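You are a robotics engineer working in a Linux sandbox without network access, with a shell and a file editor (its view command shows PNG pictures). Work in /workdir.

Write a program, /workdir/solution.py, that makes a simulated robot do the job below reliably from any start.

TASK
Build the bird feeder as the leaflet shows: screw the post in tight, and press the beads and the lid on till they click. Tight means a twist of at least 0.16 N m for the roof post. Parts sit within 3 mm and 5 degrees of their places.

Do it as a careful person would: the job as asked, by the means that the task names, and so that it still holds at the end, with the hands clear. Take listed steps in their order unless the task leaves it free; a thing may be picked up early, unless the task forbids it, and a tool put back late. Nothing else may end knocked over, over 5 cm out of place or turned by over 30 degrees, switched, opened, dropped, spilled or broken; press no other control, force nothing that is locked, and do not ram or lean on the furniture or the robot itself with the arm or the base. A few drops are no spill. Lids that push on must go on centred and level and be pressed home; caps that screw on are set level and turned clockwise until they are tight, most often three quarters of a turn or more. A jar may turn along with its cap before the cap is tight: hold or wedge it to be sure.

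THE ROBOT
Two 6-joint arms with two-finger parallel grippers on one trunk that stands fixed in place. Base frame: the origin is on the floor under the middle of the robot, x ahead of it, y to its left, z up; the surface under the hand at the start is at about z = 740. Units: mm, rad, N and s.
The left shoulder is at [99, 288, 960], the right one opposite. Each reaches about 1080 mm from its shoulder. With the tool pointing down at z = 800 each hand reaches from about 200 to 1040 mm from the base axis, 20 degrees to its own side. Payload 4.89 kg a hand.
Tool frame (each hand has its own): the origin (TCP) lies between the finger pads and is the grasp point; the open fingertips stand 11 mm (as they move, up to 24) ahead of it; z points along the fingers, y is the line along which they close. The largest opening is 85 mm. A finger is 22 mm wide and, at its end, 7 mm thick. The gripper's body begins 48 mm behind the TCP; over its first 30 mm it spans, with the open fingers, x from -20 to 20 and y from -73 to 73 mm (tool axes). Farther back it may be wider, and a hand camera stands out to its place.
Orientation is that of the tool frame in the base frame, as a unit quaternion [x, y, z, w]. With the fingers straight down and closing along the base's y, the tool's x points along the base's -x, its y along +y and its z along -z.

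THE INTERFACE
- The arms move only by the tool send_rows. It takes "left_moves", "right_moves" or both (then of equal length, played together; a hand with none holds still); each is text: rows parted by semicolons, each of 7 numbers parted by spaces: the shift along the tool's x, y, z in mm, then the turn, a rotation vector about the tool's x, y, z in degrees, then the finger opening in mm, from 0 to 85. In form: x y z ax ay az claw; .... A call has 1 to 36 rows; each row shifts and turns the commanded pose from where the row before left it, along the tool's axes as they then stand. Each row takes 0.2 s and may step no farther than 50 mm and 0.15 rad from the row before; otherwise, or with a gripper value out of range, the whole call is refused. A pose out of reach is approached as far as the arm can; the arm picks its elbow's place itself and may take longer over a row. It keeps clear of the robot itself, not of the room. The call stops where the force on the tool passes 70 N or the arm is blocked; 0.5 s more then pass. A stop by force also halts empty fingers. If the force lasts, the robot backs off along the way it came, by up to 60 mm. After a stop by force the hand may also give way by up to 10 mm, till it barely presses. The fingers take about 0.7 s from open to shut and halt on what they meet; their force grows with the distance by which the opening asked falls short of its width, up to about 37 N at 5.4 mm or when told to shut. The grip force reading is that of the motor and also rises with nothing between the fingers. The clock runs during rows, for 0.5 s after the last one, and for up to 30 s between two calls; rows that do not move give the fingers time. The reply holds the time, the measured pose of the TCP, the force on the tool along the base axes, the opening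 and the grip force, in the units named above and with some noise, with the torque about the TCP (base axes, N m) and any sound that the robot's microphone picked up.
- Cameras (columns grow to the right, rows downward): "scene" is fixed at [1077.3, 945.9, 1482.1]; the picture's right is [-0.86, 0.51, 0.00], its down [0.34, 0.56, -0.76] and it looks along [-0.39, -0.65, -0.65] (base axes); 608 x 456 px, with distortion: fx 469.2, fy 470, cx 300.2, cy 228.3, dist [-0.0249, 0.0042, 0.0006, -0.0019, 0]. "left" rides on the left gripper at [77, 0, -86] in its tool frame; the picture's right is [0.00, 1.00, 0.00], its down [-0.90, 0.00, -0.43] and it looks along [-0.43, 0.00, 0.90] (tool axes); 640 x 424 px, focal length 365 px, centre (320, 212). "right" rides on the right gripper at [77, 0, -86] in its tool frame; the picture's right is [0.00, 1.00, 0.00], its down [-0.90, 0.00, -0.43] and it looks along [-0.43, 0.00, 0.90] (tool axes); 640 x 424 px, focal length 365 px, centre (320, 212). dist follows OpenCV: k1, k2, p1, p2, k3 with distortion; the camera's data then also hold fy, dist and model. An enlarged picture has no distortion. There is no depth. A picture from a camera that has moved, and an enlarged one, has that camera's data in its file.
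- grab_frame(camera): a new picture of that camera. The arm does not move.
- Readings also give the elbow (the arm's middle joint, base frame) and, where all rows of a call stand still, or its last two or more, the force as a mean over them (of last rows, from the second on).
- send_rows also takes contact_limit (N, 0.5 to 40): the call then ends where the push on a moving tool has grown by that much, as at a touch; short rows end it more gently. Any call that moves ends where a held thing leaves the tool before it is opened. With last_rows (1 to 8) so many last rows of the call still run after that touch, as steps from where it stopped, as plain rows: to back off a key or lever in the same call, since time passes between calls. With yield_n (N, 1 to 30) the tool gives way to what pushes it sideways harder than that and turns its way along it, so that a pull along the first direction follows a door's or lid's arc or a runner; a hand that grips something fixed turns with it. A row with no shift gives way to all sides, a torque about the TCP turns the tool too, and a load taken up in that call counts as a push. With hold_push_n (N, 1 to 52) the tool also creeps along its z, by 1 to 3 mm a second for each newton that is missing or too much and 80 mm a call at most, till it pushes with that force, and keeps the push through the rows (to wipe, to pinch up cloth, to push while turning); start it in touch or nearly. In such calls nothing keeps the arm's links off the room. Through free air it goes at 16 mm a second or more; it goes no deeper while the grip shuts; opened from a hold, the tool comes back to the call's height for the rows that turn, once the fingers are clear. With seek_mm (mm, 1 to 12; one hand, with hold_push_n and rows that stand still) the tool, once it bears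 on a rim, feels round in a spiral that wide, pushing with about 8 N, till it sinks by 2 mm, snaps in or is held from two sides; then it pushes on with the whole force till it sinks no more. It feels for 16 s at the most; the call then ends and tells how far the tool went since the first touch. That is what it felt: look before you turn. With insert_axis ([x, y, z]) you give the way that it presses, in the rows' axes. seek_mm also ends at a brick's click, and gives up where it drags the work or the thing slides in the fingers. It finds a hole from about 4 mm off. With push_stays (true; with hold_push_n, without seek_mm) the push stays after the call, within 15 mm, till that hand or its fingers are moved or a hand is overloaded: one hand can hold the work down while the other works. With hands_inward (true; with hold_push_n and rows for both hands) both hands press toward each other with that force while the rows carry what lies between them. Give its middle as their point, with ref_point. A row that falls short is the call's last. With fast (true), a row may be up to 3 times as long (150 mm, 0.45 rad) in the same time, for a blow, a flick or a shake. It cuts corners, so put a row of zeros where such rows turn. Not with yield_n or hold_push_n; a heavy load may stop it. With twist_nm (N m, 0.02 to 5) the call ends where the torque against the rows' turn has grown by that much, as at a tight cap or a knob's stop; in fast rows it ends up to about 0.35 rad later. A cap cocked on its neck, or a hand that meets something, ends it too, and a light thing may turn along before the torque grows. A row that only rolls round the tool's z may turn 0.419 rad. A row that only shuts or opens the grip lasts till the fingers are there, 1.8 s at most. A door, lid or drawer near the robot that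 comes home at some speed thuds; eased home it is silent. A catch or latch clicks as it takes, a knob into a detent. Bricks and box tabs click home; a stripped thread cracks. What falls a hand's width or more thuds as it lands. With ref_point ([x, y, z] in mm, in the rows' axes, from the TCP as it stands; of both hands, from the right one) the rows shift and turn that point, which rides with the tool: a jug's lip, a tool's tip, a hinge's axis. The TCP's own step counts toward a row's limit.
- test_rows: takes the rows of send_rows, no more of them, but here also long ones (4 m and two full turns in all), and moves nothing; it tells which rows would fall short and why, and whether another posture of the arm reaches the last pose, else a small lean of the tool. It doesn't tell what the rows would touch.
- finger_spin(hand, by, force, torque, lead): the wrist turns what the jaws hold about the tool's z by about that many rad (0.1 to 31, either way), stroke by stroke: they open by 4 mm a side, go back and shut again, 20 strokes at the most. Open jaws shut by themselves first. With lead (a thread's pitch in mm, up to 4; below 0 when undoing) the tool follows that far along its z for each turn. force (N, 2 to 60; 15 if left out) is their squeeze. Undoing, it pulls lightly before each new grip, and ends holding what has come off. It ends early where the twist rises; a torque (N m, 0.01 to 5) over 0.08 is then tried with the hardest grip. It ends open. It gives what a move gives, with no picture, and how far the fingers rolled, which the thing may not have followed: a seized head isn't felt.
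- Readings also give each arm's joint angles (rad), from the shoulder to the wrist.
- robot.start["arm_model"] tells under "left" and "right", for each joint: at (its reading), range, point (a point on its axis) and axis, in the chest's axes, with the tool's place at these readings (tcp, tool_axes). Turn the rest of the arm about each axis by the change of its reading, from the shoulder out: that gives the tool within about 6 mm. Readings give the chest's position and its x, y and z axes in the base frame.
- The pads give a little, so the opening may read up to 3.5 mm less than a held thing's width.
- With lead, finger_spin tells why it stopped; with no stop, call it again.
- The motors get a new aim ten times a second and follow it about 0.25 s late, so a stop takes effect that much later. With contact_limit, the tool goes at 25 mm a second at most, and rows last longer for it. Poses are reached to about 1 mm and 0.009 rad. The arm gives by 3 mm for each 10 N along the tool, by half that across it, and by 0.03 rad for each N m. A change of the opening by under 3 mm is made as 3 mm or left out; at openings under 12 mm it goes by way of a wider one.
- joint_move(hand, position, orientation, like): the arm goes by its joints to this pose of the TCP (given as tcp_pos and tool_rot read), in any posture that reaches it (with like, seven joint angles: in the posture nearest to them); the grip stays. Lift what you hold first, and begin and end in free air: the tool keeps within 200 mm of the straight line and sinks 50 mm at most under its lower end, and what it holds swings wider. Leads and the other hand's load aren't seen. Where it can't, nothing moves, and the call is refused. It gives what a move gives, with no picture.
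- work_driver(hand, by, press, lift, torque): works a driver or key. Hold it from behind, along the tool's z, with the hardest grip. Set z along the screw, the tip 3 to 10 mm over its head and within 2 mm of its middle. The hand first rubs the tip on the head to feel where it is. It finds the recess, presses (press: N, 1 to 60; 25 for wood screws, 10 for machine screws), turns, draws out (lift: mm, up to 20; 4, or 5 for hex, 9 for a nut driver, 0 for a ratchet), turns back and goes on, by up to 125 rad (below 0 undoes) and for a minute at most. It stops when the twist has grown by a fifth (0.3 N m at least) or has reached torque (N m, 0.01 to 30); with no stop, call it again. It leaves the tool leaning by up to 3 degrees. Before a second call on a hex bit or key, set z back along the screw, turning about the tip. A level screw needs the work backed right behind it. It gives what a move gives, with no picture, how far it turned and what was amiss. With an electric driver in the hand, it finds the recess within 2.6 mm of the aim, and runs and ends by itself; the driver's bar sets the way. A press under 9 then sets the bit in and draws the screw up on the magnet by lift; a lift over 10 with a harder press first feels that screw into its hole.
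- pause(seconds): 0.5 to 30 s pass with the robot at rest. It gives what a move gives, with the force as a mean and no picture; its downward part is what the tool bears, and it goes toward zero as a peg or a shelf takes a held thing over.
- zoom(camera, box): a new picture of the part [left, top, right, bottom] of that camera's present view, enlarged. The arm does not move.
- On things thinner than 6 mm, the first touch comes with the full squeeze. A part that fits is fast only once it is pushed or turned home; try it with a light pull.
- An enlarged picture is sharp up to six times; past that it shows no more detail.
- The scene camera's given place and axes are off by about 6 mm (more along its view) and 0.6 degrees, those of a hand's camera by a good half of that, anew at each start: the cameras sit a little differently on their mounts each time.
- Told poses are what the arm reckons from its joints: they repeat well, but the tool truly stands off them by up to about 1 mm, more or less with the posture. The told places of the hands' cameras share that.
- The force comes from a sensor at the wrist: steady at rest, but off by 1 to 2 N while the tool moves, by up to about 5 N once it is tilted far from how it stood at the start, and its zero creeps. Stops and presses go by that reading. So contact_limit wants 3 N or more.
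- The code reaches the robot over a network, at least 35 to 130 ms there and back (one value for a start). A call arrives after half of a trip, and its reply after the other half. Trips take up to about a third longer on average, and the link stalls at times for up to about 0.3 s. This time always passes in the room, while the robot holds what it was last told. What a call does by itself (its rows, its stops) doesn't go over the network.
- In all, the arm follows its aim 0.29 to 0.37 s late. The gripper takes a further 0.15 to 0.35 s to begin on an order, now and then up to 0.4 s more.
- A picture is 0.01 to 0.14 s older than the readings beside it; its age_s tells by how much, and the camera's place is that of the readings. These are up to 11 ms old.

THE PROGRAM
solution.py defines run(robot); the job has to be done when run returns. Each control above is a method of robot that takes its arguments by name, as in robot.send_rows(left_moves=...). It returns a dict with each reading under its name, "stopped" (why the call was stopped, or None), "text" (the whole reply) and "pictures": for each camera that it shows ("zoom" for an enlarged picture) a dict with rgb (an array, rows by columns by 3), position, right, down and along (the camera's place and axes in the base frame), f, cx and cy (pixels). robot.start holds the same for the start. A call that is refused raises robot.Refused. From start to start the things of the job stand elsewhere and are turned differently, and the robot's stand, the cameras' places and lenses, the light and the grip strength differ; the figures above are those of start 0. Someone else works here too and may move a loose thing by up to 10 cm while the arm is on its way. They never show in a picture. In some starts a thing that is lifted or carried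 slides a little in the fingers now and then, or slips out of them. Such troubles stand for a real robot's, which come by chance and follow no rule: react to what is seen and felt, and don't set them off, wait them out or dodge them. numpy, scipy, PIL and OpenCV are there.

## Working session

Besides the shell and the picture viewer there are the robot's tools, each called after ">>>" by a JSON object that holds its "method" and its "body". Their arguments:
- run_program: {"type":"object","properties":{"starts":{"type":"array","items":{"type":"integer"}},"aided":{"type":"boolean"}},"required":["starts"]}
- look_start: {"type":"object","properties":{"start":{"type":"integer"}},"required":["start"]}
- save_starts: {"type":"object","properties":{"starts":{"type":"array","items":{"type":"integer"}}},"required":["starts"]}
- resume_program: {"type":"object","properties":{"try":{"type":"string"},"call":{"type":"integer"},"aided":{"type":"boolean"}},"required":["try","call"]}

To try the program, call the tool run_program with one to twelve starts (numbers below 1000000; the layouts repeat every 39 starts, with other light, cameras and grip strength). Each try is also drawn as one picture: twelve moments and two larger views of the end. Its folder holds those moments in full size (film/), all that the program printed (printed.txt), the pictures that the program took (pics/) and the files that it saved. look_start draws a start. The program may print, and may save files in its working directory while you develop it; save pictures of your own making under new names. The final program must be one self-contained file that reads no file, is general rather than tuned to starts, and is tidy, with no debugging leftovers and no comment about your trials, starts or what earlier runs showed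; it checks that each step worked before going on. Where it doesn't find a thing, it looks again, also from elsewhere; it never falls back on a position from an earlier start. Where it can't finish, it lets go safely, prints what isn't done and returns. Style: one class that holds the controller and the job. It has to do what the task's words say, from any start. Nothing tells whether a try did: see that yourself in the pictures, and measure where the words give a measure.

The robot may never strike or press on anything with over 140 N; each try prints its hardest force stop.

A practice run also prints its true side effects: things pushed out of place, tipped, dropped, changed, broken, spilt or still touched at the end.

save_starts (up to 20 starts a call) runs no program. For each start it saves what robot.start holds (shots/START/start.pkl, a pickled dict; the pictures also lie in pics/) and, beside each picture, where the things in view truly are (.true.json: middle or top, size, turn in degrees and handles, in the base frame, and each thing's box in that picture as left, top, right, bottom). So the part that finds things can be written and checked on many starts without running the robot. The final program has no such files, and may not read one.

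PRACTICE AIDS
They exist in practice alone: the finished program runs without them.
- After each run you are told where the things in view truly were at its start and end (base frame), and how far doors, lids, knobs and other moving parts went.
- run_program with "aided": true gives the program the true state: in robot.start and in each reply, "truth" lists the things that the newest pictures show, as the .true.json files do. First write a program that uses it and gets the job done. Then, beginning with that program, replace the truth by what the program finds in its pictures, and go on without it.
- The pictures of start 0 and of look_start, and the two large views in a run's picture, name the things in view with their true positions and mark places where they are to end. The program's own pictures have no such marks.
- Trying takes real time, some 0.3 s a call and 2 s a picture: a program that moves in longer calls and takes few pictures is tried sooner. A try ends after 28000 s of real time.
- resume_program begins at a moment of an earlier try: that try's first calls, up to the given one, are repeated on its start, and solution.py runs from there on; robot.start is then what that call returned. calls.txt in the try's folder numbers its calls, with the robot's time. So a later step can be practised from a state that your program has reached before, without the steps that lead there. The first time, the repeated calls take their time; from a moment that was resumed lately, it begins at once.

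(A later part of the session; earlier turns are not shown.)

```bash
cd /workdir && cat src/p1_geometry.py
```

```text
"""Builds the bird feeder: post, cups, spools, long rails, short rails, beads, lid.

Lengths are in mm. A pose is a 4 x 4 matrix in the base frame. A part's own frame has its
origin in the middle of its underside, z up, and x along its length.
"""
from functools import lru_cache
from itertools import combinations, product
from types import SimpleNamespace

import cv2
import numpy as np
from scipy.spatial import ConvexHull
from scipy.spatial.transform import Rotation

DEG = np.pi / 180
TABLE = 740.0
MIRROR = {"left": np.array([1.0, 1.0, 1.0]), "right": np.array([1.0, -1.0, 1.0])}

# The left arm; the right one is its mirror image.
ARM_BASE = np.array([60.0, 420.0, 960.0])
UPPER_ARM, FOREARM, WRIST_SIDE, WRIST_LINK, TOOL_LENGTH = 425.0, 392.0, 134.0, 100.0, 242.0
JOINT_LOW = np.array([-2.8, -1.5, 0.3, -1.0, 0.4, -2.95])
JOINT_HIGH = np.array([2.8, 1.85, 2.75, 4.6, 2.75, 2.95])
CAMERA = np.array([[0, -0.903, -0.429, 77], [1, 0, 0, 0], [0, -0.429, 0.903, -86], [0, 0, 0, 1]])
PICTURE, FOCAL = np.array([640, 424]), 365.0

# Turned parts: (radius, height) from the foot up, and the corners that show as rings.
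PROFILES = {
    "post": ([(0, 0), (16, 0), (16, 8), (10, 16), (9, 30), (12.5, 60), (14, 85), (14, 108),
              (10, 118), (10, 125), (4.7, 125), (4.7, 133), (3, 135), (0, 135)], (10,)),
    "cup": ([(0, 0), (15.5, 0), (17, 1.5), (17, 9), (14, 12), (21, 21), (23.7, 36), (23.7, 41),
             (24, 46), (21.8, 46), (0, 46)], (6, 7, 8, 9)),
    "spool": ([(0, 0), (13, 0), (13, 3), (12.2, 5), (12.2, 23), (13, 25), (13, 28), (3.6, 28),
               (0, 28)], (3, 6, 7)),
    "bead": ([(0, 0), (7.5, 0), (10, 3.6), (11, 8), (11, 14), (9, 19), (4, 21.7), (0, 22)], ()),
    "lid": ([(0, 0), (85, 0), (85, 2.3), (83, 4), (60, 13.5), (35, 20), (12, 23), (12, 28),
             (15, 36), (15, 45), (11, 48), (0, 48)], (6,)),
}
# A turned part on its side: the height of its middle, and how far its top end points down.
ON_SIDE = {"post": (14.6, 1.3 * DEG), "cup": (21, -11 * DEG), "spool": (13, 0), "bead": (11, 0)}
BOXES = {"board": (210, 150, 18), "long rail": (202, 18, 12), "short rail": (142, 18, 12)}
RAIL_HOLES = {"long rail": 85.0, "short rail": 55.0}
DOWELS = [(85.0, 55.0), (-85.0, 55.0), (-85.0, -55.0), (85.0, -55.0)]
POCKETS = [(46.5, 0.0), (-46.5, 0.0)]
BOARD_TOP, DOWEL_TOP, STUD_TOP = 18.0, 80.0, 30.0
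LEAFLET_WIDTH, LEAFLET_HEIGHT, LEAFLET_SLOPE = 434.0, 266.0, np.tan(30 * DEG)

# The leaflet's steps, each with its parts' places on the board as (x, y, z, heading).
STEPS = {
    "post": [(0, 0, 18, 0)],
    "cup": [(*pocket, 11, 0) for pocket in POCKETS],
    "spool": [(*dowel, 18, 0) for dowel in DOWELS],
    "long rail": [(0, 55, 46, 0), (0, -55, 46, 0)],
    "short rail": [(85, 0, 58, np.pi / 2), (-85, 0, 58, np.pi / 2)],
    "bead": [(*dowel, 70, 0) for dowel in DOWELS],
    "lid": [(0, 0, 143, 0)],
}
# The height over the table at which a part meets its peg or pocket, and how far above its
# final place it stops before it is screwed or pressed home.
ENTRY = {"post": (STUD_TOP, 5), "cup": (BOARD_TOP, 0), "spool": (DOWEL_TOP, 0),
         "long rail": (DOWEL_TOP, 0), "short rail": (DOWEL_TOP, 0), "bead": (DOWEL_TOP, 1.6),
         "lid": (153, 2)}
# Where the pads take a part: its width there, that height, and the lowest the fingers may go.
HOLDS = {"post": (28, 97, 84), "cup": (48, 41, 28), "spool": (26, 17, 3.5), "bead": (22, 11, 3),
         "long rail": (18, 7, 2.5), "short rail": (18, 7, 2.5), "lid": (30, 40, 25)}
LEANS = (0, 10, -10, 20, -20, 28, 35)
PLAY = 10       # the fingers open so much wider than a part
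HOVER = 55      # the height from which a part is looked at before it is taken
TIGHT = 0.26    # N m; the task asks for at least 0.16
LEAD = 0.2      # how far the post sinks for each radian
# Offsets to try, along and across the hand, where a part does not slip on. At each zero the
# part and the board are measured anew.
NUDGES = [(0, 0), (0, 0), (1.5, 0), (-1.5, 0), (0, 1.3), (0, -1.3), (0, 0), (2.8, 0), (-2.8, 0)]


# ---------------------------------------------------------------- poses and the arm

def frame(x=0.0, y=0.0, z=0.0, rx=0.0, ry=0.0, rz=0.0):
    """The pose with this shift and this rotation vector."""
    pose = np.eye(4)
    pose[:3, :3] = cv2.Rodrigues(np.array([rx, ry, rz], float))[0]
    pose[:3, 3] = x, y, z
    return pose


def apply(pose, points):
    return points @ pose[:3, :3].T + pose[:3, 3]


def inverse(pose):
    return np.linalg.inv(pose)


def raised(pose, by):
    return frame(z=by) @ pose


def turn_of(pose):
    return Rotation.from_matrix(pose[:3, :3]).as_rotvec()


def distance(a, b):
    """How far apart two poses are on the plan."""
    return np.hypot(*(a[:2, 3] - b[:2, 3]))


def on_side(pose):
    return pose[2, 2] < 0.7


def unit(vectors):
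    return vectors / (np.linalg.norm(vectors, axis=-1, keepdims=True) + 1e-12)


def pointing(place, yaw=0.0, lean=0.0):
    """A tool that points down and faces along yaw, its fingers leaning forward by lean."""
    return frame(*place, rz=yaw) @ frame(ry=np.pi - lean)


def between(start, end, count):
    """Poses along the straight line after start and up to end."""
    shift, turn = end[:3, 3] - start[:3, 3], turn_of(inverse(start) @ end)
    return [frame(*shift * k) @ start @ frame(0, 0, 0, *turn * k)
            for k in np.arange(1, count + 1) / count]


def strides(start, end, step):
    """How many rows it takes from start to end, at so many mm a row."""
    change = inverse(start) @ end
    return max(np.linalg.norm(change[:3, 3]) / step, np.linalg.norm(turn_of(change)) / 0.13)


def straight(start, end, step):
    return between(start, end, int(strides(start, end, step)) + 1)


def halved(poses):
    """The poses with those half way between them."""
    return poses[:1] + [pose for pair in zip(poses, poses[1:]) for pose in between(*pair, 2)]


def joints_for(hand, tool):
    """The joint angles for a tool pose, or None where it is out of easy reach."""
    x, z, place = (tool[:3, i] * MIRROR[hand] for i in (0, 2, 3))
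    wrist = place - TOOL_LENGTH * z - ARM_BASE
    radius = np.hypot(wrist[0], wrist[1])
    if radius < 1.3 * WRIST_SIDE:
        return None
    heading = np.arctan2(wrist[1], wrist[0]) + np.arcsin(WRIST_SIDE / radius)
    ahead = np.array([np.cos(heading), np.sin(heading), 0.0])
    pitch = np.arctan2(z @ ahead, -z[2])
    link = ahead * np.cos(pitch) + [0, 0, np.sin(pitch)]
    end = wrist - WRIST_LINK * link
    out, up = end @ ahead, end[2]
    bend = (out**2 + up**2 - UPPER_ARM**2 - FOREARM**2) / (2 * UPPER_ARM * FOREARM)
    if abs(bend) > 1:
        return None
    elbow = np.arccos(bend)
    shoulder = np.arctan2(out, up) - np.arctan2(FOREARM * np.sin(elbow), UPPER_ARM + FOREARM * bend)
    swing = np.arccos(np.clip(z[0] * ahead[1] - z[1] * ahead[0], -1, 1))
    roll = np.arctan2(np.linalg.det([z, link, x]), -link @ x)
    joints = np.array([-heading, shoulder, elbow, shoulder + elbow + pitch, swing, roll])
    return joints if np.all((joints > JOINT_LOW) & (joints < JOINT_HIGH)) else None


def arm_at(hand, joints):
    """The tool pose at these joint angles, and points along the forearm and the wrist."""
    heading, shoulder, elbow, wrist, swing, roll = joints * [-1, 1, 1, 1, 1, 1]
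    ahead = np.array([np.cos(heading), np.sin(heading), 0.0])
    side, up = np.array([-ahead[1], ahead[0], 0.0]), np.array([0.0, 0.0, 1.0])
    slope, pitch = shoulder + elbow, wrist - shoulder - elbow
    middle = ARM_BASE + UPPER_ARM * (np.sin(shoulder) * ahead + np.cos(shoulder) * up)
    end = middle + FOREARM * (np.sin(slope) * ahead + np.cos(slope) * up)
    link = np.cos(pitch) * ahead + np.sin(pitch) * up
    centre = end - WRIST_SIDE * side + WRIST_LINK * link
    z = np.sin(swing) * (np.sin(pitch) * ahead - np.cos(pitch) * up) - np.cos(swing) * side
    x = np.sin(roll) * np.cross(z, link) - np.cos(roll) * link
    x, z, place = np.array([x, z, centre + TOOL_LENGTH * z]) * MIRROR[hand]
    tool = np.eye(4)
    tool[:3] = np.column_stack([x, np.cross(z, x), z, place])
    spine = [(middle + end) / 2, (middle + 3 * end) / 4, end, end - WRIST_SIDE / 2 * side,
             end - WRIST_SIDE * side, centre]
    return tool, np.array(spine) * MIRROR[hand]


def by_joints(hand, start, end):
    """Poses after start and up to end on the way along which all joints turn evenly."""
    first, last = joints_for(hand, start), joints_for(hand, end)
    count = int(strides(start, end, 40)) + 1
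    while True:
        poses = [arm_at(hand, joints)[0] for joints in np.linspace(first, last, count + 1)]
        worst = max(strides(*pair, 45) for pair in zip(poses, poses[1:]))
        if worst <= 1:
            return poses[1:]
        count = int(count * worst) + 1


def within_reach(hand, tool, inward):
    """The pose drawn toward the arm's base by inward mm, or by as many more as it takes."""
    toward = unit((ARM_BASE * MIRROR[hand] - tool[:3, 3]) * [1, 1, 0])
    for by in range(inward, inward + 300, 20):
        if joints_for(hand, frame(*toward * by) @ tool) is not None:
            return frame(*toward * by) @ tool
    return None


# ---------------------------------------------------------------- shapes

def block(xs, ys, zs):
    return np.array(list(product(xs, ys, zs)), float)


def turned(profile, x=0.0, y=0.0, sides=12):
    angles = np.arange(sides) * 2 * np.pi / sides
    return np.array([(x + r * np.cos(a), y + r * np.sin(a), z) for r, z in profile for a in angles])


def fingertip(opening):
    """How far the fingertips stand ahead of the TCP."""
    return np.sqrt(57.15**2 - (opening / 2 - 5.1) ** 2) - 32.85


@lru_cache(None)
def pieces(kind, opening=0):
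    """A thing, or the gripper at some opening, as the corners of convex pieces."""
    if kind == "gripper":
        half, tip = opening / 2, fingertip(opening)
        pad = [(half, tip), (half + 7, tip), (half + 14, tip - 38), (half, tip - 38)]
        links = [(half, tip - 38), (half + 14, tip - 32), (half + 32, tip - 48),
                 (62 + opening / 8, -62), (62 + opening / 8, -90), (8, -90)]
        fingers = [np.array([(x, side * y, z) for y, z in shape for x in (-width, width)])
                   for shape, width in ((pad, 11), (links, 20)) for side in (1, -1)]
        return fingers + [block((-20, 20), (-38, 38), (-100, -48)),
                          block((-52, -30), (-14, 14), (-122, -87)),
                          block((64, 102), (-22, 22), (-118, -78)),
                          turned([(40, -200), (40, -100)])]
    if kind == "leaflet":
        back, half = LEAFLET_HEIGHT * LEAFLET_SLOPE, LEAFLET_WIDTH / 2
        return [np.array([(x, y, z) for y in (-half, half)
                          for x, z in ((0, 0), (back, LEAFLET_HEIGHT), (back + 20, 0))])]
    if kind in BOXES:
        length, width, height = BOXES[kind]
        found = [block((-length / 2, length / 2), (-width / 2, width / 2), (0, height))]
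        if kind == "board":
            found += [turned([(3.2, BOARD_TOP), (3.2, DOWEL_TOP)], *dowel, 6) for dowel in DOWELS]
        return found
    profile = PROFILES[kind][0]
    cuts = {"post": (1, 4, 9, 12), "lid": (1, 6, 10)}.get(kind, (1, len(profile) - 2))
    return [turned(profile[a:b + 1], sides=24 if kind == "lid" else 12)
            for a, b in zip(cuts, cuts[1:])]


def height_of(kind):
    return BOXES[kind][2] if kind in BOXES else PROFILES[kind][0][-1][1]


def middle_of(kind, pose):
    return apply(pose, np.array([0, 0, height_of(kind) / 2]))


def faces(corners):
    """The outward planes (normal, offset) round a convex piece."""
    return np.unique(ConvexHull(corners).equations.round(5), axis=0)


@lru_cache(None)
def hulls(kind, opening=0):
    return [faces(piece) for piece in pieces(kind, opening)]


@lru_cache(None)
def skin(kind, opening=0):
    """Points spread over the surface of a thing or of the gripper."""
    found = []
    for piece in pieces(kind, opening):
        points = [piece]
        for triangle in piece[ConvexHull(piece).simplices]:
            n = int(np.ptp(triangle, axis=0).max() / 6) + 1
            points.append([np.array([i, j, n - i - j]) @ triangle / n
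                           for i in range(n + 1) for j in range(n + 1 - i)])
        points = np.vstack(points)
        cell = np.clip(np.ptp(piece, axis=0).max() / 7, 5, 12)
        found.append(points[np.unique(np.floor(points / cell), axis=0, return_index=True)[1]])
    return np.vstack(found)


def columns(kind, pose):
    """A thing's pieces drawn down to the table: what is clear of them may rise straight up."""
    found = []
    for piece in pieces(kind):
        corners = apply(pose, piece)
        corners = np.vstack([corners, corners * [1, 1, 0] + [0, 0, TABLE - 50]])
        found.append((corners.min(0), corners.max(0), faces(corners)))
    return found


def gaps(points, obstacles, within):
    """The distances from the points to those obstacles that come within so many mm of them."""
    low, high = points.min(0) - within, points.max(0) + within
    found = [within]
    for first, last, planes in obstacles:
        if (first < high).all() and (last > low).all():
            near = points[((points > first - within) & (points < last + within)).all(1)]
            if len(near):
                found.append(min((near @ planes[:, :3].T + planes[:, 3]).max(1).min(), within))
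    return np.array(found)


def shaded(points, eye, solids, margin):
    """Which of the points lie behind one of the convex solids, grown by margin."""
    hidden = np.zeros(len(points), bool)
    for planes in solids:
        at_eye = planes[:, :3] @ eye + planes[:, 3] - margin
        change = (points - eye) @ planes[:, :3].T + 1e-9
        crossing = -at_eye / change
        enters = np.where(change < 0, crossing, 0).max(1)
        leaves = np.where(change > 0, crossing, 1).min(1)
        hidden |= np.maximum(enters, 0) < np.minimum(leaves, 1)
    return hidden
```

```bash
cd /workdir && cat src/p3_job.py
```

```text
# ---------------------------------------------------------------- the job

class BirdFeeder:
    """The controller of both arms, its picture of the table, and the job itself."""

    def __init__(self, robot):
        self.robot = robot
        self.now = dict(robot.start)
        self.white = {hand: white_balance(robot.start["pictures"][hand]["rgb"]) for hand in MIRROR}
        self.mount = {hand: np.zeros(7) for hand in MIRROR}
        self.opening = {hand: 85 for hand in MIRROR}
        self.calibrated, self.parked = set(), set()
        self.hand = self.main = "left"
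        self.things = []
        self.board = self.leaflet = self.held = None
        self.cloud, self.wide_views = np.zeros((0, 3)), []
        self.worktop, self.last_missed = np.zeros((0, 2)), None
        self.heard = ""

    # ------------------------------------------------------------ moving

    def reading(self, name):
        return np.array(self.now[f"{self.hand}_{name}"])

    @property
    def tool(self):
        return frame(*self.reading("tcp_pos"), *Rotation.from_quat(self.reading("tool_rot")).as_rotvec())

    def send(self, poses, **options):
        """Takes the tool through the poses. False if something stopped it."""
        rows = []
        for before, after in zip([self.tool] + poses, poses):
            step = inverse(before) @ after
            numbers = *step[:3, 3], *turn_of(step) / DEG, self.opening[self.hand]
            rows.append(" ".join(f"{number:.3f}" for number in numbers))
        for first in range(0, len(rows), 36):
            moves = {f"{self.hand}_moves": ";".join(rows[first:first + 36])}
            self.now.update(self.robot.send_rows(**moves, **options))
            self.heard += " ".join(line for line in self.now["text"].splitlines()
                                   if line.startswith("heard"))
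            if self.now["stopped"]:
                if "left the tool" in self.now["stopped"]:
                    self.lose_held()
                return False
        return True

    def move(self, goal, step=40.0, **options):
        return self.send(straight(self.tool, goal, step) + [goal], **options)

    def fingers(self, opening):
        self.opening[self.hand] = opening
        self.send([self.tool])

    def settle(self, goal):
        """Ends within a fraction of a mm of goal. The joints stick, so each try comes from above."""
        for _ in range(4):
            above = raised(goal, 6)
            self.send(straight(self.tool, above, 20) + straight(above, goal, 3) + [goal])
            error = inverse(goal) @ self.tool
            if distance(goal, self.tool) < 0.4 and np.linalg.norm(turn_of(error)) < 0.5 * DEG:
                return

    def lower(self, by, step=1.0, force=4.0):
        """Goes straight down by so many mm at most. True if it has touched something."""
        return not self.move(raised(self.tool, -by), step, contact_limit=force)

    def rise(self, by):
        """Goes straight up, as far as the arm reaches."""
        while by > 0 and joints_for(self.hand, raised(self.tool, by)) is None:
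            by -= 5
        self.move(raised(self.tool, max(by, 3)), 25)

    def others(self, *left_out):
        return [thing for thing in self.things if not among(thing, left_out)]

    def room(self, hand, tool, opening, ignored=None, within=15.0):
        """The gaps round the gripper and the arm at this tool pose, or None if out of reach."""
        joints = joints_for(hand, tool)
        if joints is None:
            return None
        obstacles = [column for thing in self.others(ignored, self.held) for column in thing.columns]
        gripper, arm = apply(tool, skin("gripper", int(opening))), arm_at(hand, joints)[1]
        body = gripper[skin("gripper", int(opening))[:, 2] < -30]
        return np.r_[gaps(gripper, obstacles, within), gaps(arm, obstacles, within + 60) - 60,
                     min(body[:, 2].min() - TABLE - 5, arm[:, 2].min() - TABLE - 70, within)]

    def elbow_room(self, tool):
        """The least gap round the arm and what it holds."""
        found = self.room(self.hand, tool, self.reading("opening"), within=25.0)
        if found is None:
            return -np.inf
        if self.held is None:
            return min(found.min(), tool[2, 3] - TABLE - 25)
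        load = apply(tool @ self.held.in_hand, skin(self.held.kind))
        obstacles = [column for thing in self.others(self.held) for column in thing.columns]
        return min(found.min(), gaps(load, obstacles, 25.0).min(), load[:, 2].min() - TABLE)

    def route(self, goal):
        """A clear way to goal: up, across by the joints, and down. None if there is none."""
        hand, start = self.hand, self.tool
        spare = np.clip(min(self.elbow_room(start), self.elbow_room(goal)) - 2, -5, 10)
        top = max(start[2, 3], goal[2, 3])
        for lift, inward in product((0, 40, 90, 150, 220, 300), (0, 120)):
            ends = [within_reach(hand, raised(pose, top + lift - pose[2, 3]), inward)
                    for pose in (start, goal)]
            if ends[0] is None or ends[1] is None:
                continue
            up, across = straight(start, ends[0], 40), by_joints(hand, *ends)
            down = straight(ends[1], goal, 40)
            if (all(self.elbow_room(pose) >= 18 for pose in halved([ends[0]] + across))
                    and all(self.elbow_room(pose) >= spare for pose in halved(up + down)[1:]
                            if min(distance(pose, start), distance(pose, goal)) > 1)):
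                return up + up[-1:] + across + across[-1:] + down + [goal]
        return None

    def travel(self, goal):
        way = self.route(goal)
        if way is None:
            return False
        self.parked.discard(self.hand)
        return self.send(way)

    def park(self):
        if self.hand not in self.parked:
            side = MIRROR[self.hand][1]
            if not self.travel(pointing((340, 420 * side, 1120), 0)):
                raise RuntimeError(f"the {self.hand} arm has no way back")
            self.parked.add(self.hand)

    def use(self, hand):
        """Goes on with this hand, the other one drawn back."""
        for self.hand in sorted(MIRROR, key=lambda name: name == hand):
            if self.hand != hand:
                self.park()

    # ------------------------------------------------------------ seeing

    def look(self, at=None, size=0.0):
        """The view from the hand, or that of a field so many mm wide round a point."""
        if at is None:
            picture = self.robot.grab_frame(camera=self.hand)["pictures"][self.hand]
        else:
            whole = imagined_view(self.tool, 0)
            half = PICTURE * np.clip(size / pixel_size(whole, at) / PICTURE[0], 0.25, 1) / 2
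            middle = np.clip(project(whole, at), half, PICTURE - half)
            box = [int(value) for value in (*(middle - half), *(middle + half))]
            picture = self.robot.zoom(camera=self.hand, box=box)["pictures"]["zoom"]
        return self.view_of(picture)

    def view_of(self, picture):
        return make_view(picture, self.tool, self.reading("opening"), self.white[self.hand],
                         self.mount[self.hand])

    def put(self, thing, pose):
        """Notes where a thing is. What is fitted to the board goes along with the board."""
        thing.pose, thing.columns = pose, columns(thing.kind, pose)
        if thing is self.board:
            for part in self.things:
                if part.seat is not None:
                    self.put(part, pose @ part.seat)

    def add(self, kind, pose, blur, view):
        thing = SimpleNamespace(kind=kind, blur=blur, seen_from=view.eye, seat=None, in_hand=None,
                                failures=0, moved=False)
        self.put(thing, pose)
        self.things.append(thing)
        return thing

    def forget(self, thing):
        self.things = self.others(thing)
        self.last_missed = thing.pose[:2, 3]

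    def lose_held(self):
        if self.held is not None:
            self.put(self.held, self.tool @ self.held.in_hand)
            self.forget(self.held)
            self.held = None

    def loose(self, kind=None):
        return [thing for thing in self.others(self.held) if thing.kind in STEPS
                and thing.seat is None and kind in (None, thing.kind)]

    def fitted(self, kind):
        return [thing for thing in self.things if thing.kind == kind and thing.seat is not None]

    def missing(self):
        """The kinds of which not all are accounted for."""
        return [kind for kind, count in [("board", 1)] + [(k, len(STEPS[k])) for k in STEPS]
                if sum(thing.kind == kind for thing in self.things) < count]

    def blur(self, view, pose):
        """About how far off a place that is read from this view may be."""
        return pixel_size(view, pose[:3, 3]) * (1 if self.hand in self.calibrated else 2)

    def follow(self, thing, view):
        """Looks for a known thing in a view: True if seen, False if gone, None if unclear."""
        others = self.others(thing)
        share = lines_in(view, thing.kind, thing.pose, others)[1]
        if share < (0.15 if thing is self.board else 0.4):
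            return None
        blur = self.blur(view, thing.pose)
        for slack in (2 + 3 * max(blur, thing.blur), 20):
            pose = locate(view, thing.kind, thing.pose, slack, others)
            if judge(view, thing.kind, pose, others)[1] > GOOD_FIT[thing.kind] * (slack + 80) / 100:
                if blur < 1.5 * thing.blur or distance(pose, thing.pose) > 4 * blur:
                    thing.blur = blur
                    self.put(thing, pose)
                return True
        return False if share > 0.7 and blur < 1.5 * thing.blur + 0.5 else None

    def covered(self, view, kind, pose):
        """Whether a known thing stands where this one would be, or in front of it."""
        others = self.others(self.board if kind == "board" else None)
        obstacles = [column for thing in others for column in thing.columns]
        return (any(behind(thing, middle_of(kind, pose), view.eye) for thing in others)
                or kind != "board" and gaps(apply(pose, skin(kind)), obstacles, 1).min() < -8)

    def observe(self, view):
        """Brings the picture of the table up to date. Returns the things that the view shows."""
        if self.held is not None:
            self.put(self.held, self.tool @ self.held.in_hand)
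        seen = []
        for thing in [self.board] * (self.board is not None) + self.loose():
            found = self.follow(thing, view)
            if found and not any(behind(other, middle_of(thing.kind, thing.pose), view.eye)
                                 for other in seen if other.kind == thing.kind):
                seen.append(thing)
            elif found is not None and thing is not self.board:
                self.forget(thing)
        wanted = {*self.missing(), *(thing.kind for thing in self.loose())}
        if not among(self.board, seen):
            wanted.add("board")
        for kind, poses, slack in guesses(view):
            if kind not in wanted or self.covered(view, kind, poses[0]):
                continue
            others = self.others(self.board if kind == "board" else None)
            poses = [locate(view, kind, pose, slack, others) for pose in poses]
            marks = [judge(view, kind, pose, others, 1.0) for pose in poses]
            best = int(np.argmax([score * min(share, 0.6) for share, score in marks]))
            pose, (share, score) = poses[best], marks[best]
            if share < 0.5 or score < GOOD_FIT[kind] or self.covered(view, kind, pose):
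                continue
            if kind != "board" or self.board is None:
                seen.append(self.add(kind, pose, self.blur(view, pose), view))
            else:
                ahead = self.board.pose[:3, 0]
                self.put(self.board, max(like_poses(kind, pose), key=lambda like: like[:3, 0] @ ahead))
                seen.append(self.board)
            if kind == "board":
                self.board = seen[-1]
                wanted.remove(kind)
        return seen

    def viewpoint(self, hand, target, away, turn=0.0, leans=(0, 10, 20, 30, 40), lowest=0.0):
        """A clear tool pose from which the camera sees target from so many mm away."""
        bearing = np.arctan2(*(target - ARM_BASE * MIRROR[hand])[1::-1])
        for lean, share in product(leans, (1, 0.75, 0.5, 0.25, 0)):
            tool = pointing(target, bearing + turn * share, lean * DEG)
            tool = tool @ frame(*(away * np.array([0.35, 0, -0.937]) - CAMERA[:3, 3]))
            found = self.room(hand, tool, 85, within=30.0)
            if found is not None and found.min() >= 25 and tool[2, 3] >= lowest:
                return tool
        return None

    def overlook(self, target, turn=0.0, away=480):
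        """Takes in the table round target from high up, with whichever hand can."""
        lowest = TABLE + (LEAFLET_HEIGHT + 50 if self.leaflet is None else 150)
        for hand, extra in product(sorted(MIRROR, key=lambda name: name != self.main), (0, 130)):
            tool = self.viewpoint(hand, target, away + extra, turn, (10, 20, 30), lowest)
            if tool is not None:
                self.use(hand)
                if self.travel(tool):
                    self.take_in(self.look())
                    return

    def take_in(self, view):
        """Observes a wide view, and uses it to place the leaflet while that is uncertain."""
        if self.leaflet is None or self.leaflet.blur > 0.25:
            view.landmarks = landmarks(view)
            self.cloud = np.vstack([self.cloud] + [triangulate(old, view) for old in self.wide_views])
            self.wide_views.append(view)
            pose, share = fit_leaflet(self.cloud, self.wide_views)
            if pose is not None:
                self.things = self.others(self.leaflet)
                self.leaflet = self.add("leaflet", pose, 1 - share, view)
                for thing in self.loose():
                    if behind(self.leaflet, middle_of(thing.kind, thing.pose), thing.seen_from):
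                        self.things = self.others(thing)
        self.observe(view)

    def search(self, done):
        """Looks over the table until done() holds: where a thing was last missed, then from one
        known place to the next, and all that again from nearer by."""
        for turn, away in ((0, 480), (60 * DEG, 380), (-60 * DEG, 300)):
            visited = []
            while not done():
                spots = [middle_of(thing.kind, thing.pose)[:2] for thing in self.others(self.held)
                         if thing.kind not in ("leaflet", "bead")] + list(self.worktop)
                spots = np.array(spots or [(700, y) for y in (0, 300, -300)])
                if visited:
                    apart = np.linalg.norm(spots[:, None] - visited, axis=2).min(1)
                    if apart.max() < away / 3.5:
                        break
                    visited.append(spots[apart.argmax()])
                else:
                    visited.append(spots.mean(0) if self.last_missed is None else self.last_missed)
                self.overlook(np.r_[visited[-1], TABLE], turn, away)
        return done()

    def calibrate(self, thing):
        """Finds how the camera really sits on the hand, from views of one thing."""
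        views = []
        for away, turn, lean in ((330, 0, 0), (200, -100, 0), (300, -60, 20), (190, 0, -15),
                                 (300, 60, 20), (200, 100, 0)):
            tool = self.viewpoint(self.hand, middle_of(thing.kind, thing.pose), away, turn * DEG,
                                  range(lean, 41, 10))
            if tool is not None and self.travel(tool):
                view, before = self.look(), thing.pose
                if among(thing, self.observe(view)):
                    views.append(view)
                if distance(before, thing.pose) > 15 or not among(thing, self.things):
                    return False
        if len(views) < 3:
            return False
        doubt = [5, 5, 1, 0, 0, 0.03 * (thing.kind in BOXES)] + [4] * 3 + [0.007] * 3 + [0.003]
        pose, mount = refine(views, thing.kind, thing.pose, frame(*thing.pose[:3, 3]), doubt,
                             self.others(thing), (14, 10, 6, 4, 2, 2), self.mount[self.hand])
        if np.mean([judge(remount(view, mount), thing.kind, pose, self.others(thing))[1]
                    for view in views]) < GOOD_FIT[thing.kind]:
            return False
        self.mount[self.hand] = mount
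        self.calibrated.add(self.hand)
        self.put(thing, raised(pose, thing.pose[2, 3] - pose[2, 3]))
        return True

    def get_bearings(self):
        """Finds the board, the leaflet and the parts, and chooses the hand that builds."""
        for self.hand in MIRROR:
            self.take_in(self.view_of(self.robot.start["pictures"][self.hand]))
        if not self.search(lambda: self.board is not None):
            raise RuntimeError("the board is not to be seen")
        middle = self.board.pose[:3, 3]
        self.main = min(MIRROR, key=lambda hand: np.hypot(*(middle - ARM_BASE * MIRROR[hand])[:2]))
        for turn in (-30, 30, 0, -60, 60):
            if self.leaflet is None:
                self.overlook(middle + 120 * unit(middle * [1, 1, 0]), turn * DEG)
            elif self.leaflet.blur > 0.25:
                self.overlook(apply(self.leaflet.pose, np.array([0, 2 * turn, 0])), turn * DEG)
        for _ in range(4):
            self.search(lambda: not self.missing())
            self.worktop = np.vstack([apply(thing.pose, skin(thing.kind))[:, :2] for thing in self.things
                                      if thing.kind in BOXES or thing.kind in ("cup", "spool", "bead")])
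            self.use(self.main)
            if self.calibrate(self.board):
                return
            self.overlook(self.board.pose[:3, 3])
        raise RuntimeError("the camera could not be calibrated on the board")
```

```bash
cd /workdir && cat src/p4_work.py
```

```text
    # ------------------------------------------------------------ planning

    def strain(self, hand, tool, opening, part, lift):
        """How awkward it is to come down to a tool pose from lift mm above; inf if it can't be."""
        if joints_for(hand, raised(tool, lift)) is None:
            return np.inf
        found = self.room(hand, tool, opening, part)
        if found is None or found.min() < 1.5:
            return np.inf
        joints = joints_for(hand, tool)
        return 4 * ((1 - found / 15) ** 2).sum() + 0.15 * abs(joints[5]) + 2 * max(0.8 - joints[2], 0)

    def easiest(self, hand, part, poses, hold):
        """(strain, pose) of the best among the part's poses and their likes, held like this."""
        options = []
        for pose in poses:
            on_board = pose[2, 3] > TABLE + 5 and not on_side(pose)
            lift = TABLE + ENTRY[part.kind][0] + 15 - pose[2, 3] if on_board else HOVER
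            options += [(self.strain(hand, like @ hold, HOLDS[part.kind][0] + PLAY, part, lift), like)
                        for like in like_poses(part.kind, pose)]
        return min(options, key=lambda option: option[0], default=(np.inf, None))

    def plan(self, hand, part, targets, holds):
        """The best way to take a part for one of the targets, as (its pose, the hold), or None."""
        least, best = np.inf, None
        for cost, hold in holds:
            if cost < least:
                strain, pose = self.easiest(hand, part, [part.pose], hold)
                if cost + strain < least:
                    cost += strain + self.easiest(hand, part, targets, hold)[0]
                    if cost < least:
                        least, best = cost, (pose, hold)
        return best

    def free_seats(self, kind):
        seats = [frame(x, y, z, rz=heading) for x, y, z, heading in STEPS[kind]]
        return [self.board.pose @ seat for seat in seats
                if all(distance(seat, part.seat) > 5 for part in self.fitted(kind))]

    def free_spots(self, part, hand):
        """Open places among the parts' own, which this hand and the main one reach with ease."""
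        known = self.worktop
        planes = faces(known)
        spots = np.array(list(product(*(np.arange(axis.min(), axis.max(), 20) for axis in known.T))))
        spots = spots[(spots @ planes[:, :2].T + planes[:, 2]).max(1) < -25]
        obstacles = [column for thing in self.others(part) for column in thing.columns]
        size = np.hypot(*skin(part.kind)[:, :2].T).max()
        costs = np.array([size + 70 - gaps(np.array([[*spot, TABLE]]), obstacles, size + 70).min()
                          for spot in spots]) * 4
        costs += 0.2 * np.linalg.norm(spots - part.pose[:2, 3], axis=1)
        for name in {hand, self.main}:
            reach = np.linalg.norm(spots - (ARM_BASE * MIRROR[name])[:2], axis=1)
            costs += np.maximum(np.abs(reach - 650) - 130, 0)
        chosen = []
        for spot in spots[np.argsort(costs)]:
            if len(chosen) < 8 and all(np.linalg.norm(spot - other) > 50 for other in chosen):
                chosen.append(spot)
        return chosen

    def open_poses(self, part, poses):
        obstacles = [column for thing in self.others(part) for column in thing.columns]
        return [pose for pose in poses
                if gaps(apply(pose, skin(part.kind)), obstacles, 15).min() >= 12]

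    # ------------------------------------------------------------ taking and holding

    def still_held(self):
        """Whether the part is still between the fingers. If not, its place is unknown."""
        if self.held is not None and abs(self.reading("opening") - HOLDS[self.held.kind][0]) > 4:
            self.lose_held()
        return self.held is not None

    def fetch(self, hand, part, targets, holds):
        """Picks a part up. None if this hand has no way to, else whether it now holds it."""
        width, chosen = HOLDS[part.kind][0], None
        for _ in range(4):
            if chosen is None:
                chosen = self.plan(hand, part, targets(), holds)
                if chosen is None:
                    return None
                self.put(part, chosen[0])
                self.use(hand)
                if hand not in self.calibrated and not self.calibrate(part):
                    return False
            self.opening[hand] = width + PLAY
            hover = raised(part.pose @ chosen[1], HOVER)
            if not self.travel(hover):
                return False
            if not among(part, self.observe(self.look())):
                self.forget(part)
                return False
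            if on_side(part.pose) and part.pose[:3, 2] @ chosen[0][:3, 2] < 0:
                chosen = None
                continue
            goal = part.pose @ chosen[1]
            if self.strain(hand, goal, width + PLAY, part, HOVER) == np.inf:
                chosen = None
            elif distance(goal, hover) < 15:
                break
        else:
            return False
        if not self.send(straight(self.tool, raised(goal, 35), 20) + straight(raised(goal, 35), goal, 4)
                         + [goal], contact_limit=6):
            self.rise(HOVER)
            return False
        in_hand = inverse(self.tool) @ part.pose
        self.fingers(0)
        self.held, part.in_hand = part, inverse(chosen[1])
        part.in_hand[[0, 2], 3] = in_hand[[0, 2], 3]
        if self.still_held():
            self.rise(HOVER)
            if self.still_held():
                return True
        self.fingers(width + PLAY)
        self.rise(HOVER)
        return False

    def measure_hold(self):
        """Sees how the held part lies in the fingers."""
        part, tool = self.held, self.tool
        pose = tool @ part.in_hand
        width, height, _ = HOLDS[part.kind]
        small = part.kind in ("bead", "spool", "cup")
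        view = self.look(middle_of(part.kind, pose), 3 * width) if small else self.look()
        grip = tool @ frame(z=apply(part.in_hand, np.array([0, 0, height]))[2])
        pose = locate_held(view, part.kind, pose, grip)
        if pose is not None:
            part.in_hand = inverse(tool) @ pose
        return pose is not None

    def let_go(self, pose, lift):
        part, self.held = self.held, None
        self.put(part, pose)
        self.fingers(HOLDS[part.kind][0] + PLAY)
        self.rise(lift)

    def set_down(self, targets):
        """Stands the held part on the table at the best of the targets."""
        part = self.held
        for _ in range(3):
            strain, pose = self.easiest(self.hand, part, self.open_poses(part, targets),
                                        inverse(part.in_hand))
            if strain == np.inf:
                return False
            arrived = self.travel(raised(pose @ inverse(part.in_hand), HOVER))
            if not self.still_held():
                return False
            self.measure_hold()
            self.observe(self.look())
            if arrived and self.open_poses(part, [pose]):
                self.settle(raised(pose @ inverse(part.in_hand), 6))
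                self.lower(14, force=3)
                self.let_go(pose, HOVER + 20)
                self.observe(self.look())
                return True
        return False

    def rearrange(self, part):
        """Stands a part up, or brings it to an open place. None if neither hand has a way to."""
        kind, upright = part.kind, not on_side(part.pose)
        hands = sorted(MIRROR, key=lambda name: name != self.main)
        for stand, hand in product((True,) if upright else (True, False), hands):
            spots = self.free_spots(part, hand)
            if stand:
                headings = np.arange(0, 180, 30) * DEG if kind in BOXES else (0,)
                targets = [frame(*spot, TABLE, rz=turn) for spot, turn in product(spots, headings)]
                holds = grasps(kind, LEANS) if upright else side_grasps(kind, (45, 35, 55, 25, 65))
            else:
                base = (ARM_BASE * MIRROR[self.main])[:2]
                targets = [lying(kind, *spot, np.arctan2(*(spot - base)[::-1]) + turn * DEG)
                           for spot, turn in product(spots, (100, -100, 140, -140))]
                holds = side_grasps(kind, (90, 75, -75, 60, -60))
            targets = self.open_poses(part, targets)
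            holding = self.fetch(hand, part, lambda: targets, holds)
            if holding is not None:
                part.moved = True
                return holding and self.set_down(targets)
        return None

    def make_way(self, part):
        """Where the main hand has no way with a part: looks again, then moves the part, then
        whatever stands nearest to it or to the board."""
        if not part.failures and not on_side(part.pose):
            for thing in (self.board, part):
                self.overlook(thing.pose[:3, 3], away=330)
            return False
        outlines = self.board.columns + part.columns
        near = sorted(self.loose(), key=lambda thing: gaps(apply(thing.pose, skin(thing.kind)),
                                                           outlines, 200).min())
        for thing in near[:5]:
            if not thing.moved or thing is part and on_side(part.pose):
                done = self.rearrange(thing)
                if done is not None:
                    return done
        return False

    # ------------------------------------------------------------ fitting

    def take_aim(self, seat, above):
        """Brings the held part over its seat, and measures both the part and the board."""
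        part = self.held
        for _ in range(4):
            before = self.board.pose
            over = raised(before @ seat @ inverse(part.in_hand), above)
            sides = [over[:3, 1] * y + [0, 0, 25] for y in (90, -90, 140, -140, 190, -190)]
            options = []
            for rank, shift in enumerate([(0, 0, 0), (0, 0, 35), (0, 0, 70)] + sides):
                tool = frame(*shift) @ over
                if self.elbow_room(tool) > (0 if rank < 3 else 18):
                    self.put(part, tool @ part.in_hand)
                    view = imagined_view(tool, self.reading("opening"))
                    share = lines_in(view, "board", before, self.others(self.board))[1]
                    options.append((min(share, 0.3) - 0.01 * rank, tool))
            if not options:
                return False
            arrived = self.travel(max(options, key=lambda option: option[0])[1])
            if not self.still_held():
                return False
            measured = arrived and self.measure_hold()
            if not among(self.board, self.observe(self.look())):
                self.overlook(before[:3, 3])
            elif measured and np.abs(self.board.pose - before)[:2, 3].max() < 12:
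                over = raised(self.board.pose @ seat @ inverse(part.in_hand), above)
                return distance(over, self.tool) < 20 or self.travel(over)
        return False

    def set_on(self, part):
        """Lowers the held part onto a free seat as far as it goes by itself. Returns that seat."""
        strain, pose = self.easiest(self.hand, part, self.free_seats(part.kind), inverse(part.in_hand))
        if strain == np.inf:
            return None
        seat = inverse(self.board.pose) @ pose
        entry, short = ENTRY[part.kind]
        drop = entry - seat[2, 3]
        for nudge in NUDGES:
            if not any(nudge) and not self.take_aim(seat, drop + 12):
                return None
            goal = self.board.pose @ seat @ inverse(part.in_hand)
            across = goal[:3, 1] * [1, 1, 0]
            goal = frame(*(nudge[0] * np.cross(across, [0, 0, 1]) + nudge[1] * across)) @ goal
            self.settle(raised(goal, drop + 3))
            for _ in range(4):
                height = self.tool[2, 3] - goal[2, 3]
                depths = [0.0]
                while depths[-1] < height - short + 3:
                    left = height - depths[-1]
                    depths.append(depths[-1] + (3 if short + 6 < left < drop - 4 else 1))
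                self.send([raised(self.tool, -depth) for depth in depths[1:]], contact_limit=4)
                left = self.tool[2, 3] - goal[2, 3]
                if not self.still_held():
                    return None
                if left < short + 2.5:
                    return seat
                if left > drop - 3 or height - left < 1:
                    break
            self.rise(drop + 8 - left)
        return None

    def twist(self, axis):
        """The torque on the tool about an upright axis; it grows against a clockwise turn."""
        lever = (self.tool[:3, 3] - axis[:3, 3]) / 1000
        return (self.reading("torque") + np.cross(lever, self.reading("ft_force")))[2]

    def bear_down(self, force):
        for _ in range(3):
            missing = force - self.reading("ft_force")[2]
            if missing > 2:
                self.move(raised(self.tool, -0.35 * missing), 1.0)

    def swings(self, axis, step, limit):
        """Tool poses ever further round an upright axis, for as long as the arm can follow."""
        poses = []
        while len(poses) * abs(step) < limit:
            pose = shifted(self.tool, axis, [0, 0, 0, 0, 0, step * (len(poses) + 1)])
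            found = self.room(self.hand, pose, 40)
            if found is None or found.min() < 4:
                break
            poses.append(pose)
        return poses

    def screw_in(self, post):
        """Turns the post clockwise till it is tight. A push keeps the board from turning along."""
        axis, level = frame(*middle_of("post", self.tool @ post.in_hand)), self.tool[2, 3]
        turned, zero = 0.0, self.twist(axis)
        while turned < 16 * np.pi and self.still_held():
            self.bear_down(8)
            stroke = self.swings(axis, -0.08, 2 * np.pi)[:-6] or [self.tool]
            if self.send([raised(pose, -0.08 * LEAD * k) for k, pose in enumerate(stroke)],
                         twist_nm=0.08):
                turned += 0.08 * max(len(stroke), 10)
            else:
                turned += 1
                self.bear_down(10)
                for _ in range(14):
                    self.send(self.swings(axis, -2.5 * DEG, 2 * DEG) * 2 or [self.tool])
                    if self.twist(axis) - zero > TIGHT:
                        return True
            self.fingers(HOLDS["post"][0] + PLAY)
            self.move(raised(self.tool, level - min(turned * LEAD, 5) - self.tool[2, 3]))
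            self.send(self.swings(axis, 0.13, 2 * np.pi) or [self.tool])
            zero = self.twist(axis)
            self.fingers(0)
        return False

    def press_home(self, part):
        """Presses on a part with the shut fingertips till it clicks."""
        top = apply(part.pose, np.array([0, 0, height_of(part.kind) + ENTRY[part.kind][1]]))
        tools = [(lean, pointing(top, yaw, lean) @ frame(x=-9.5 * (lean > 0), z=-fingertip(0)))
                 for lean, yaw in product(np.arange(0, 41, 10) * DEG, np.arange(-180, 180, 15) * DEG)]
        costs = [6 * lean + self.strain(self.hand, tool, 0, part, 30) for lean, tool in tools]
        if min(costs) == np.inf:
            return False
        on_board = inverse(self.board.pose) @ tools[int(np.argmin(costs))][1]
        for force in (24, 32, 40):
            if "snap" in self.heard:
                break
            self.travel(raised(self.board.pose @ on_board, 30))
            self.fingers(0)
            self.observe(self.look())
            self.settle(raised(self.board.pose @ on_board, 4))
            self.lower(10 + 0.3 * force, force=force)
            self.rise(35)
        return "snap" in self.heard

    def in_place(self, part):
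        """Looks whether a part sits where it was fitted."""
        view = self.look()
        self.observe(view)
        others = self.others(part)
        pose = refine([view], part.kind, part.pose, frame(*middle_of(part.kind, part.pose)),
                      [2, 2, 1, 0, 0, 0.01 * (part.kind in BOXES)], others, (5, 3, 2))[0]
        share, score = judge(view, part.kind, pose, others)
        return share < 0.2 or (score > 0.8 * GOOD_FIT[part.kind] and distance(pose, part.pose) < 3)

    def mount_part(self, part):
        """Takes one part from the table to its seat. None if the main hand can't do that."""
        kind = part.kind
        if on_side(part.pose):
            return None
        holding = self.fetch(self.main, part, lambda: self.free_seats(kind), grasps(kind, LEANS))
        if not holding:
            return holding
        self.heard = ""
        seat = self.set_on(part)
        if seat is None:
            return False
        if kind == "post" and not self.screw_in(part):
            self.let_go(self.board.pose @ seat, HOVER)
            raise RuntimeError("the post does not get tight")
        part.seat = seat
        self.let_go(self.board.pose @ seat, max(ENTRY[kind][0] - seat[2, 3] + 15, HOVER))
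        if not self.in_place(part) or (kind in ("bead", "lid") and not self.press_home(part)):
            self.forget(part)
            return False
        return True

    def put_away(self):
        """Leaves whatever the hand still holds on the table."""
        if self.still_held():
            part = self.held
            self.put(part, self.tool @ part.in_hand)
            spots = self.free_spots(part, self.hand)
            turns = np.arange(0, 180, 30) * DEG if part.kind in BOXES else (0,)
            self.set_down([frame(*spot, TABLE, rz=turn) for spot, turn in product(spots, turns)])
        if self.still_held():
            self.lower(self.tool[2, 3] - TABLE, 4)
            self.fingers(self.reading("opening") + PLAY)
            self.lose_held()
            self.rise(HOVER)

    def do_step(self, kind):
        for _ in range(len(STEPS[kind]) + 8):
            if not self.free_seats(kind):
                break
            if not self.search(lambda: kind not in self.missing()):
                raise RuntimeError(f"a {kind} is not to be seen")
            part = min(self.loose(kind), key=lambda p: (p.failures, distance(p.pose, self.board.pose)))
            done = self.mount_part(part)
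            if not (self.make_way(part) if done is None else done):
                part.failures += 1
                self.put_away()
        if self.free_seats(kind):
            raise RuntimeError(f"a {kind} could not be fitted")

    def build(self):
        try:
            self.get_bearings()
            for kind in STEPS:
                self.do_step(kind)
            self.park()
        except (RuntimeError, self.robot.Refused) as trouble:
            self.put_away()
            undone = [kind for kind in STEPS if len(self.fitted(kind)) < len(STEPS[kind])]
            print(f"Stopped: {trouble}. Not fitted: {', '.join(undone)}.")
        else:
            print("The bird feeder is built.")


def run(robot):
    BirdFeeder(robot).build()
```

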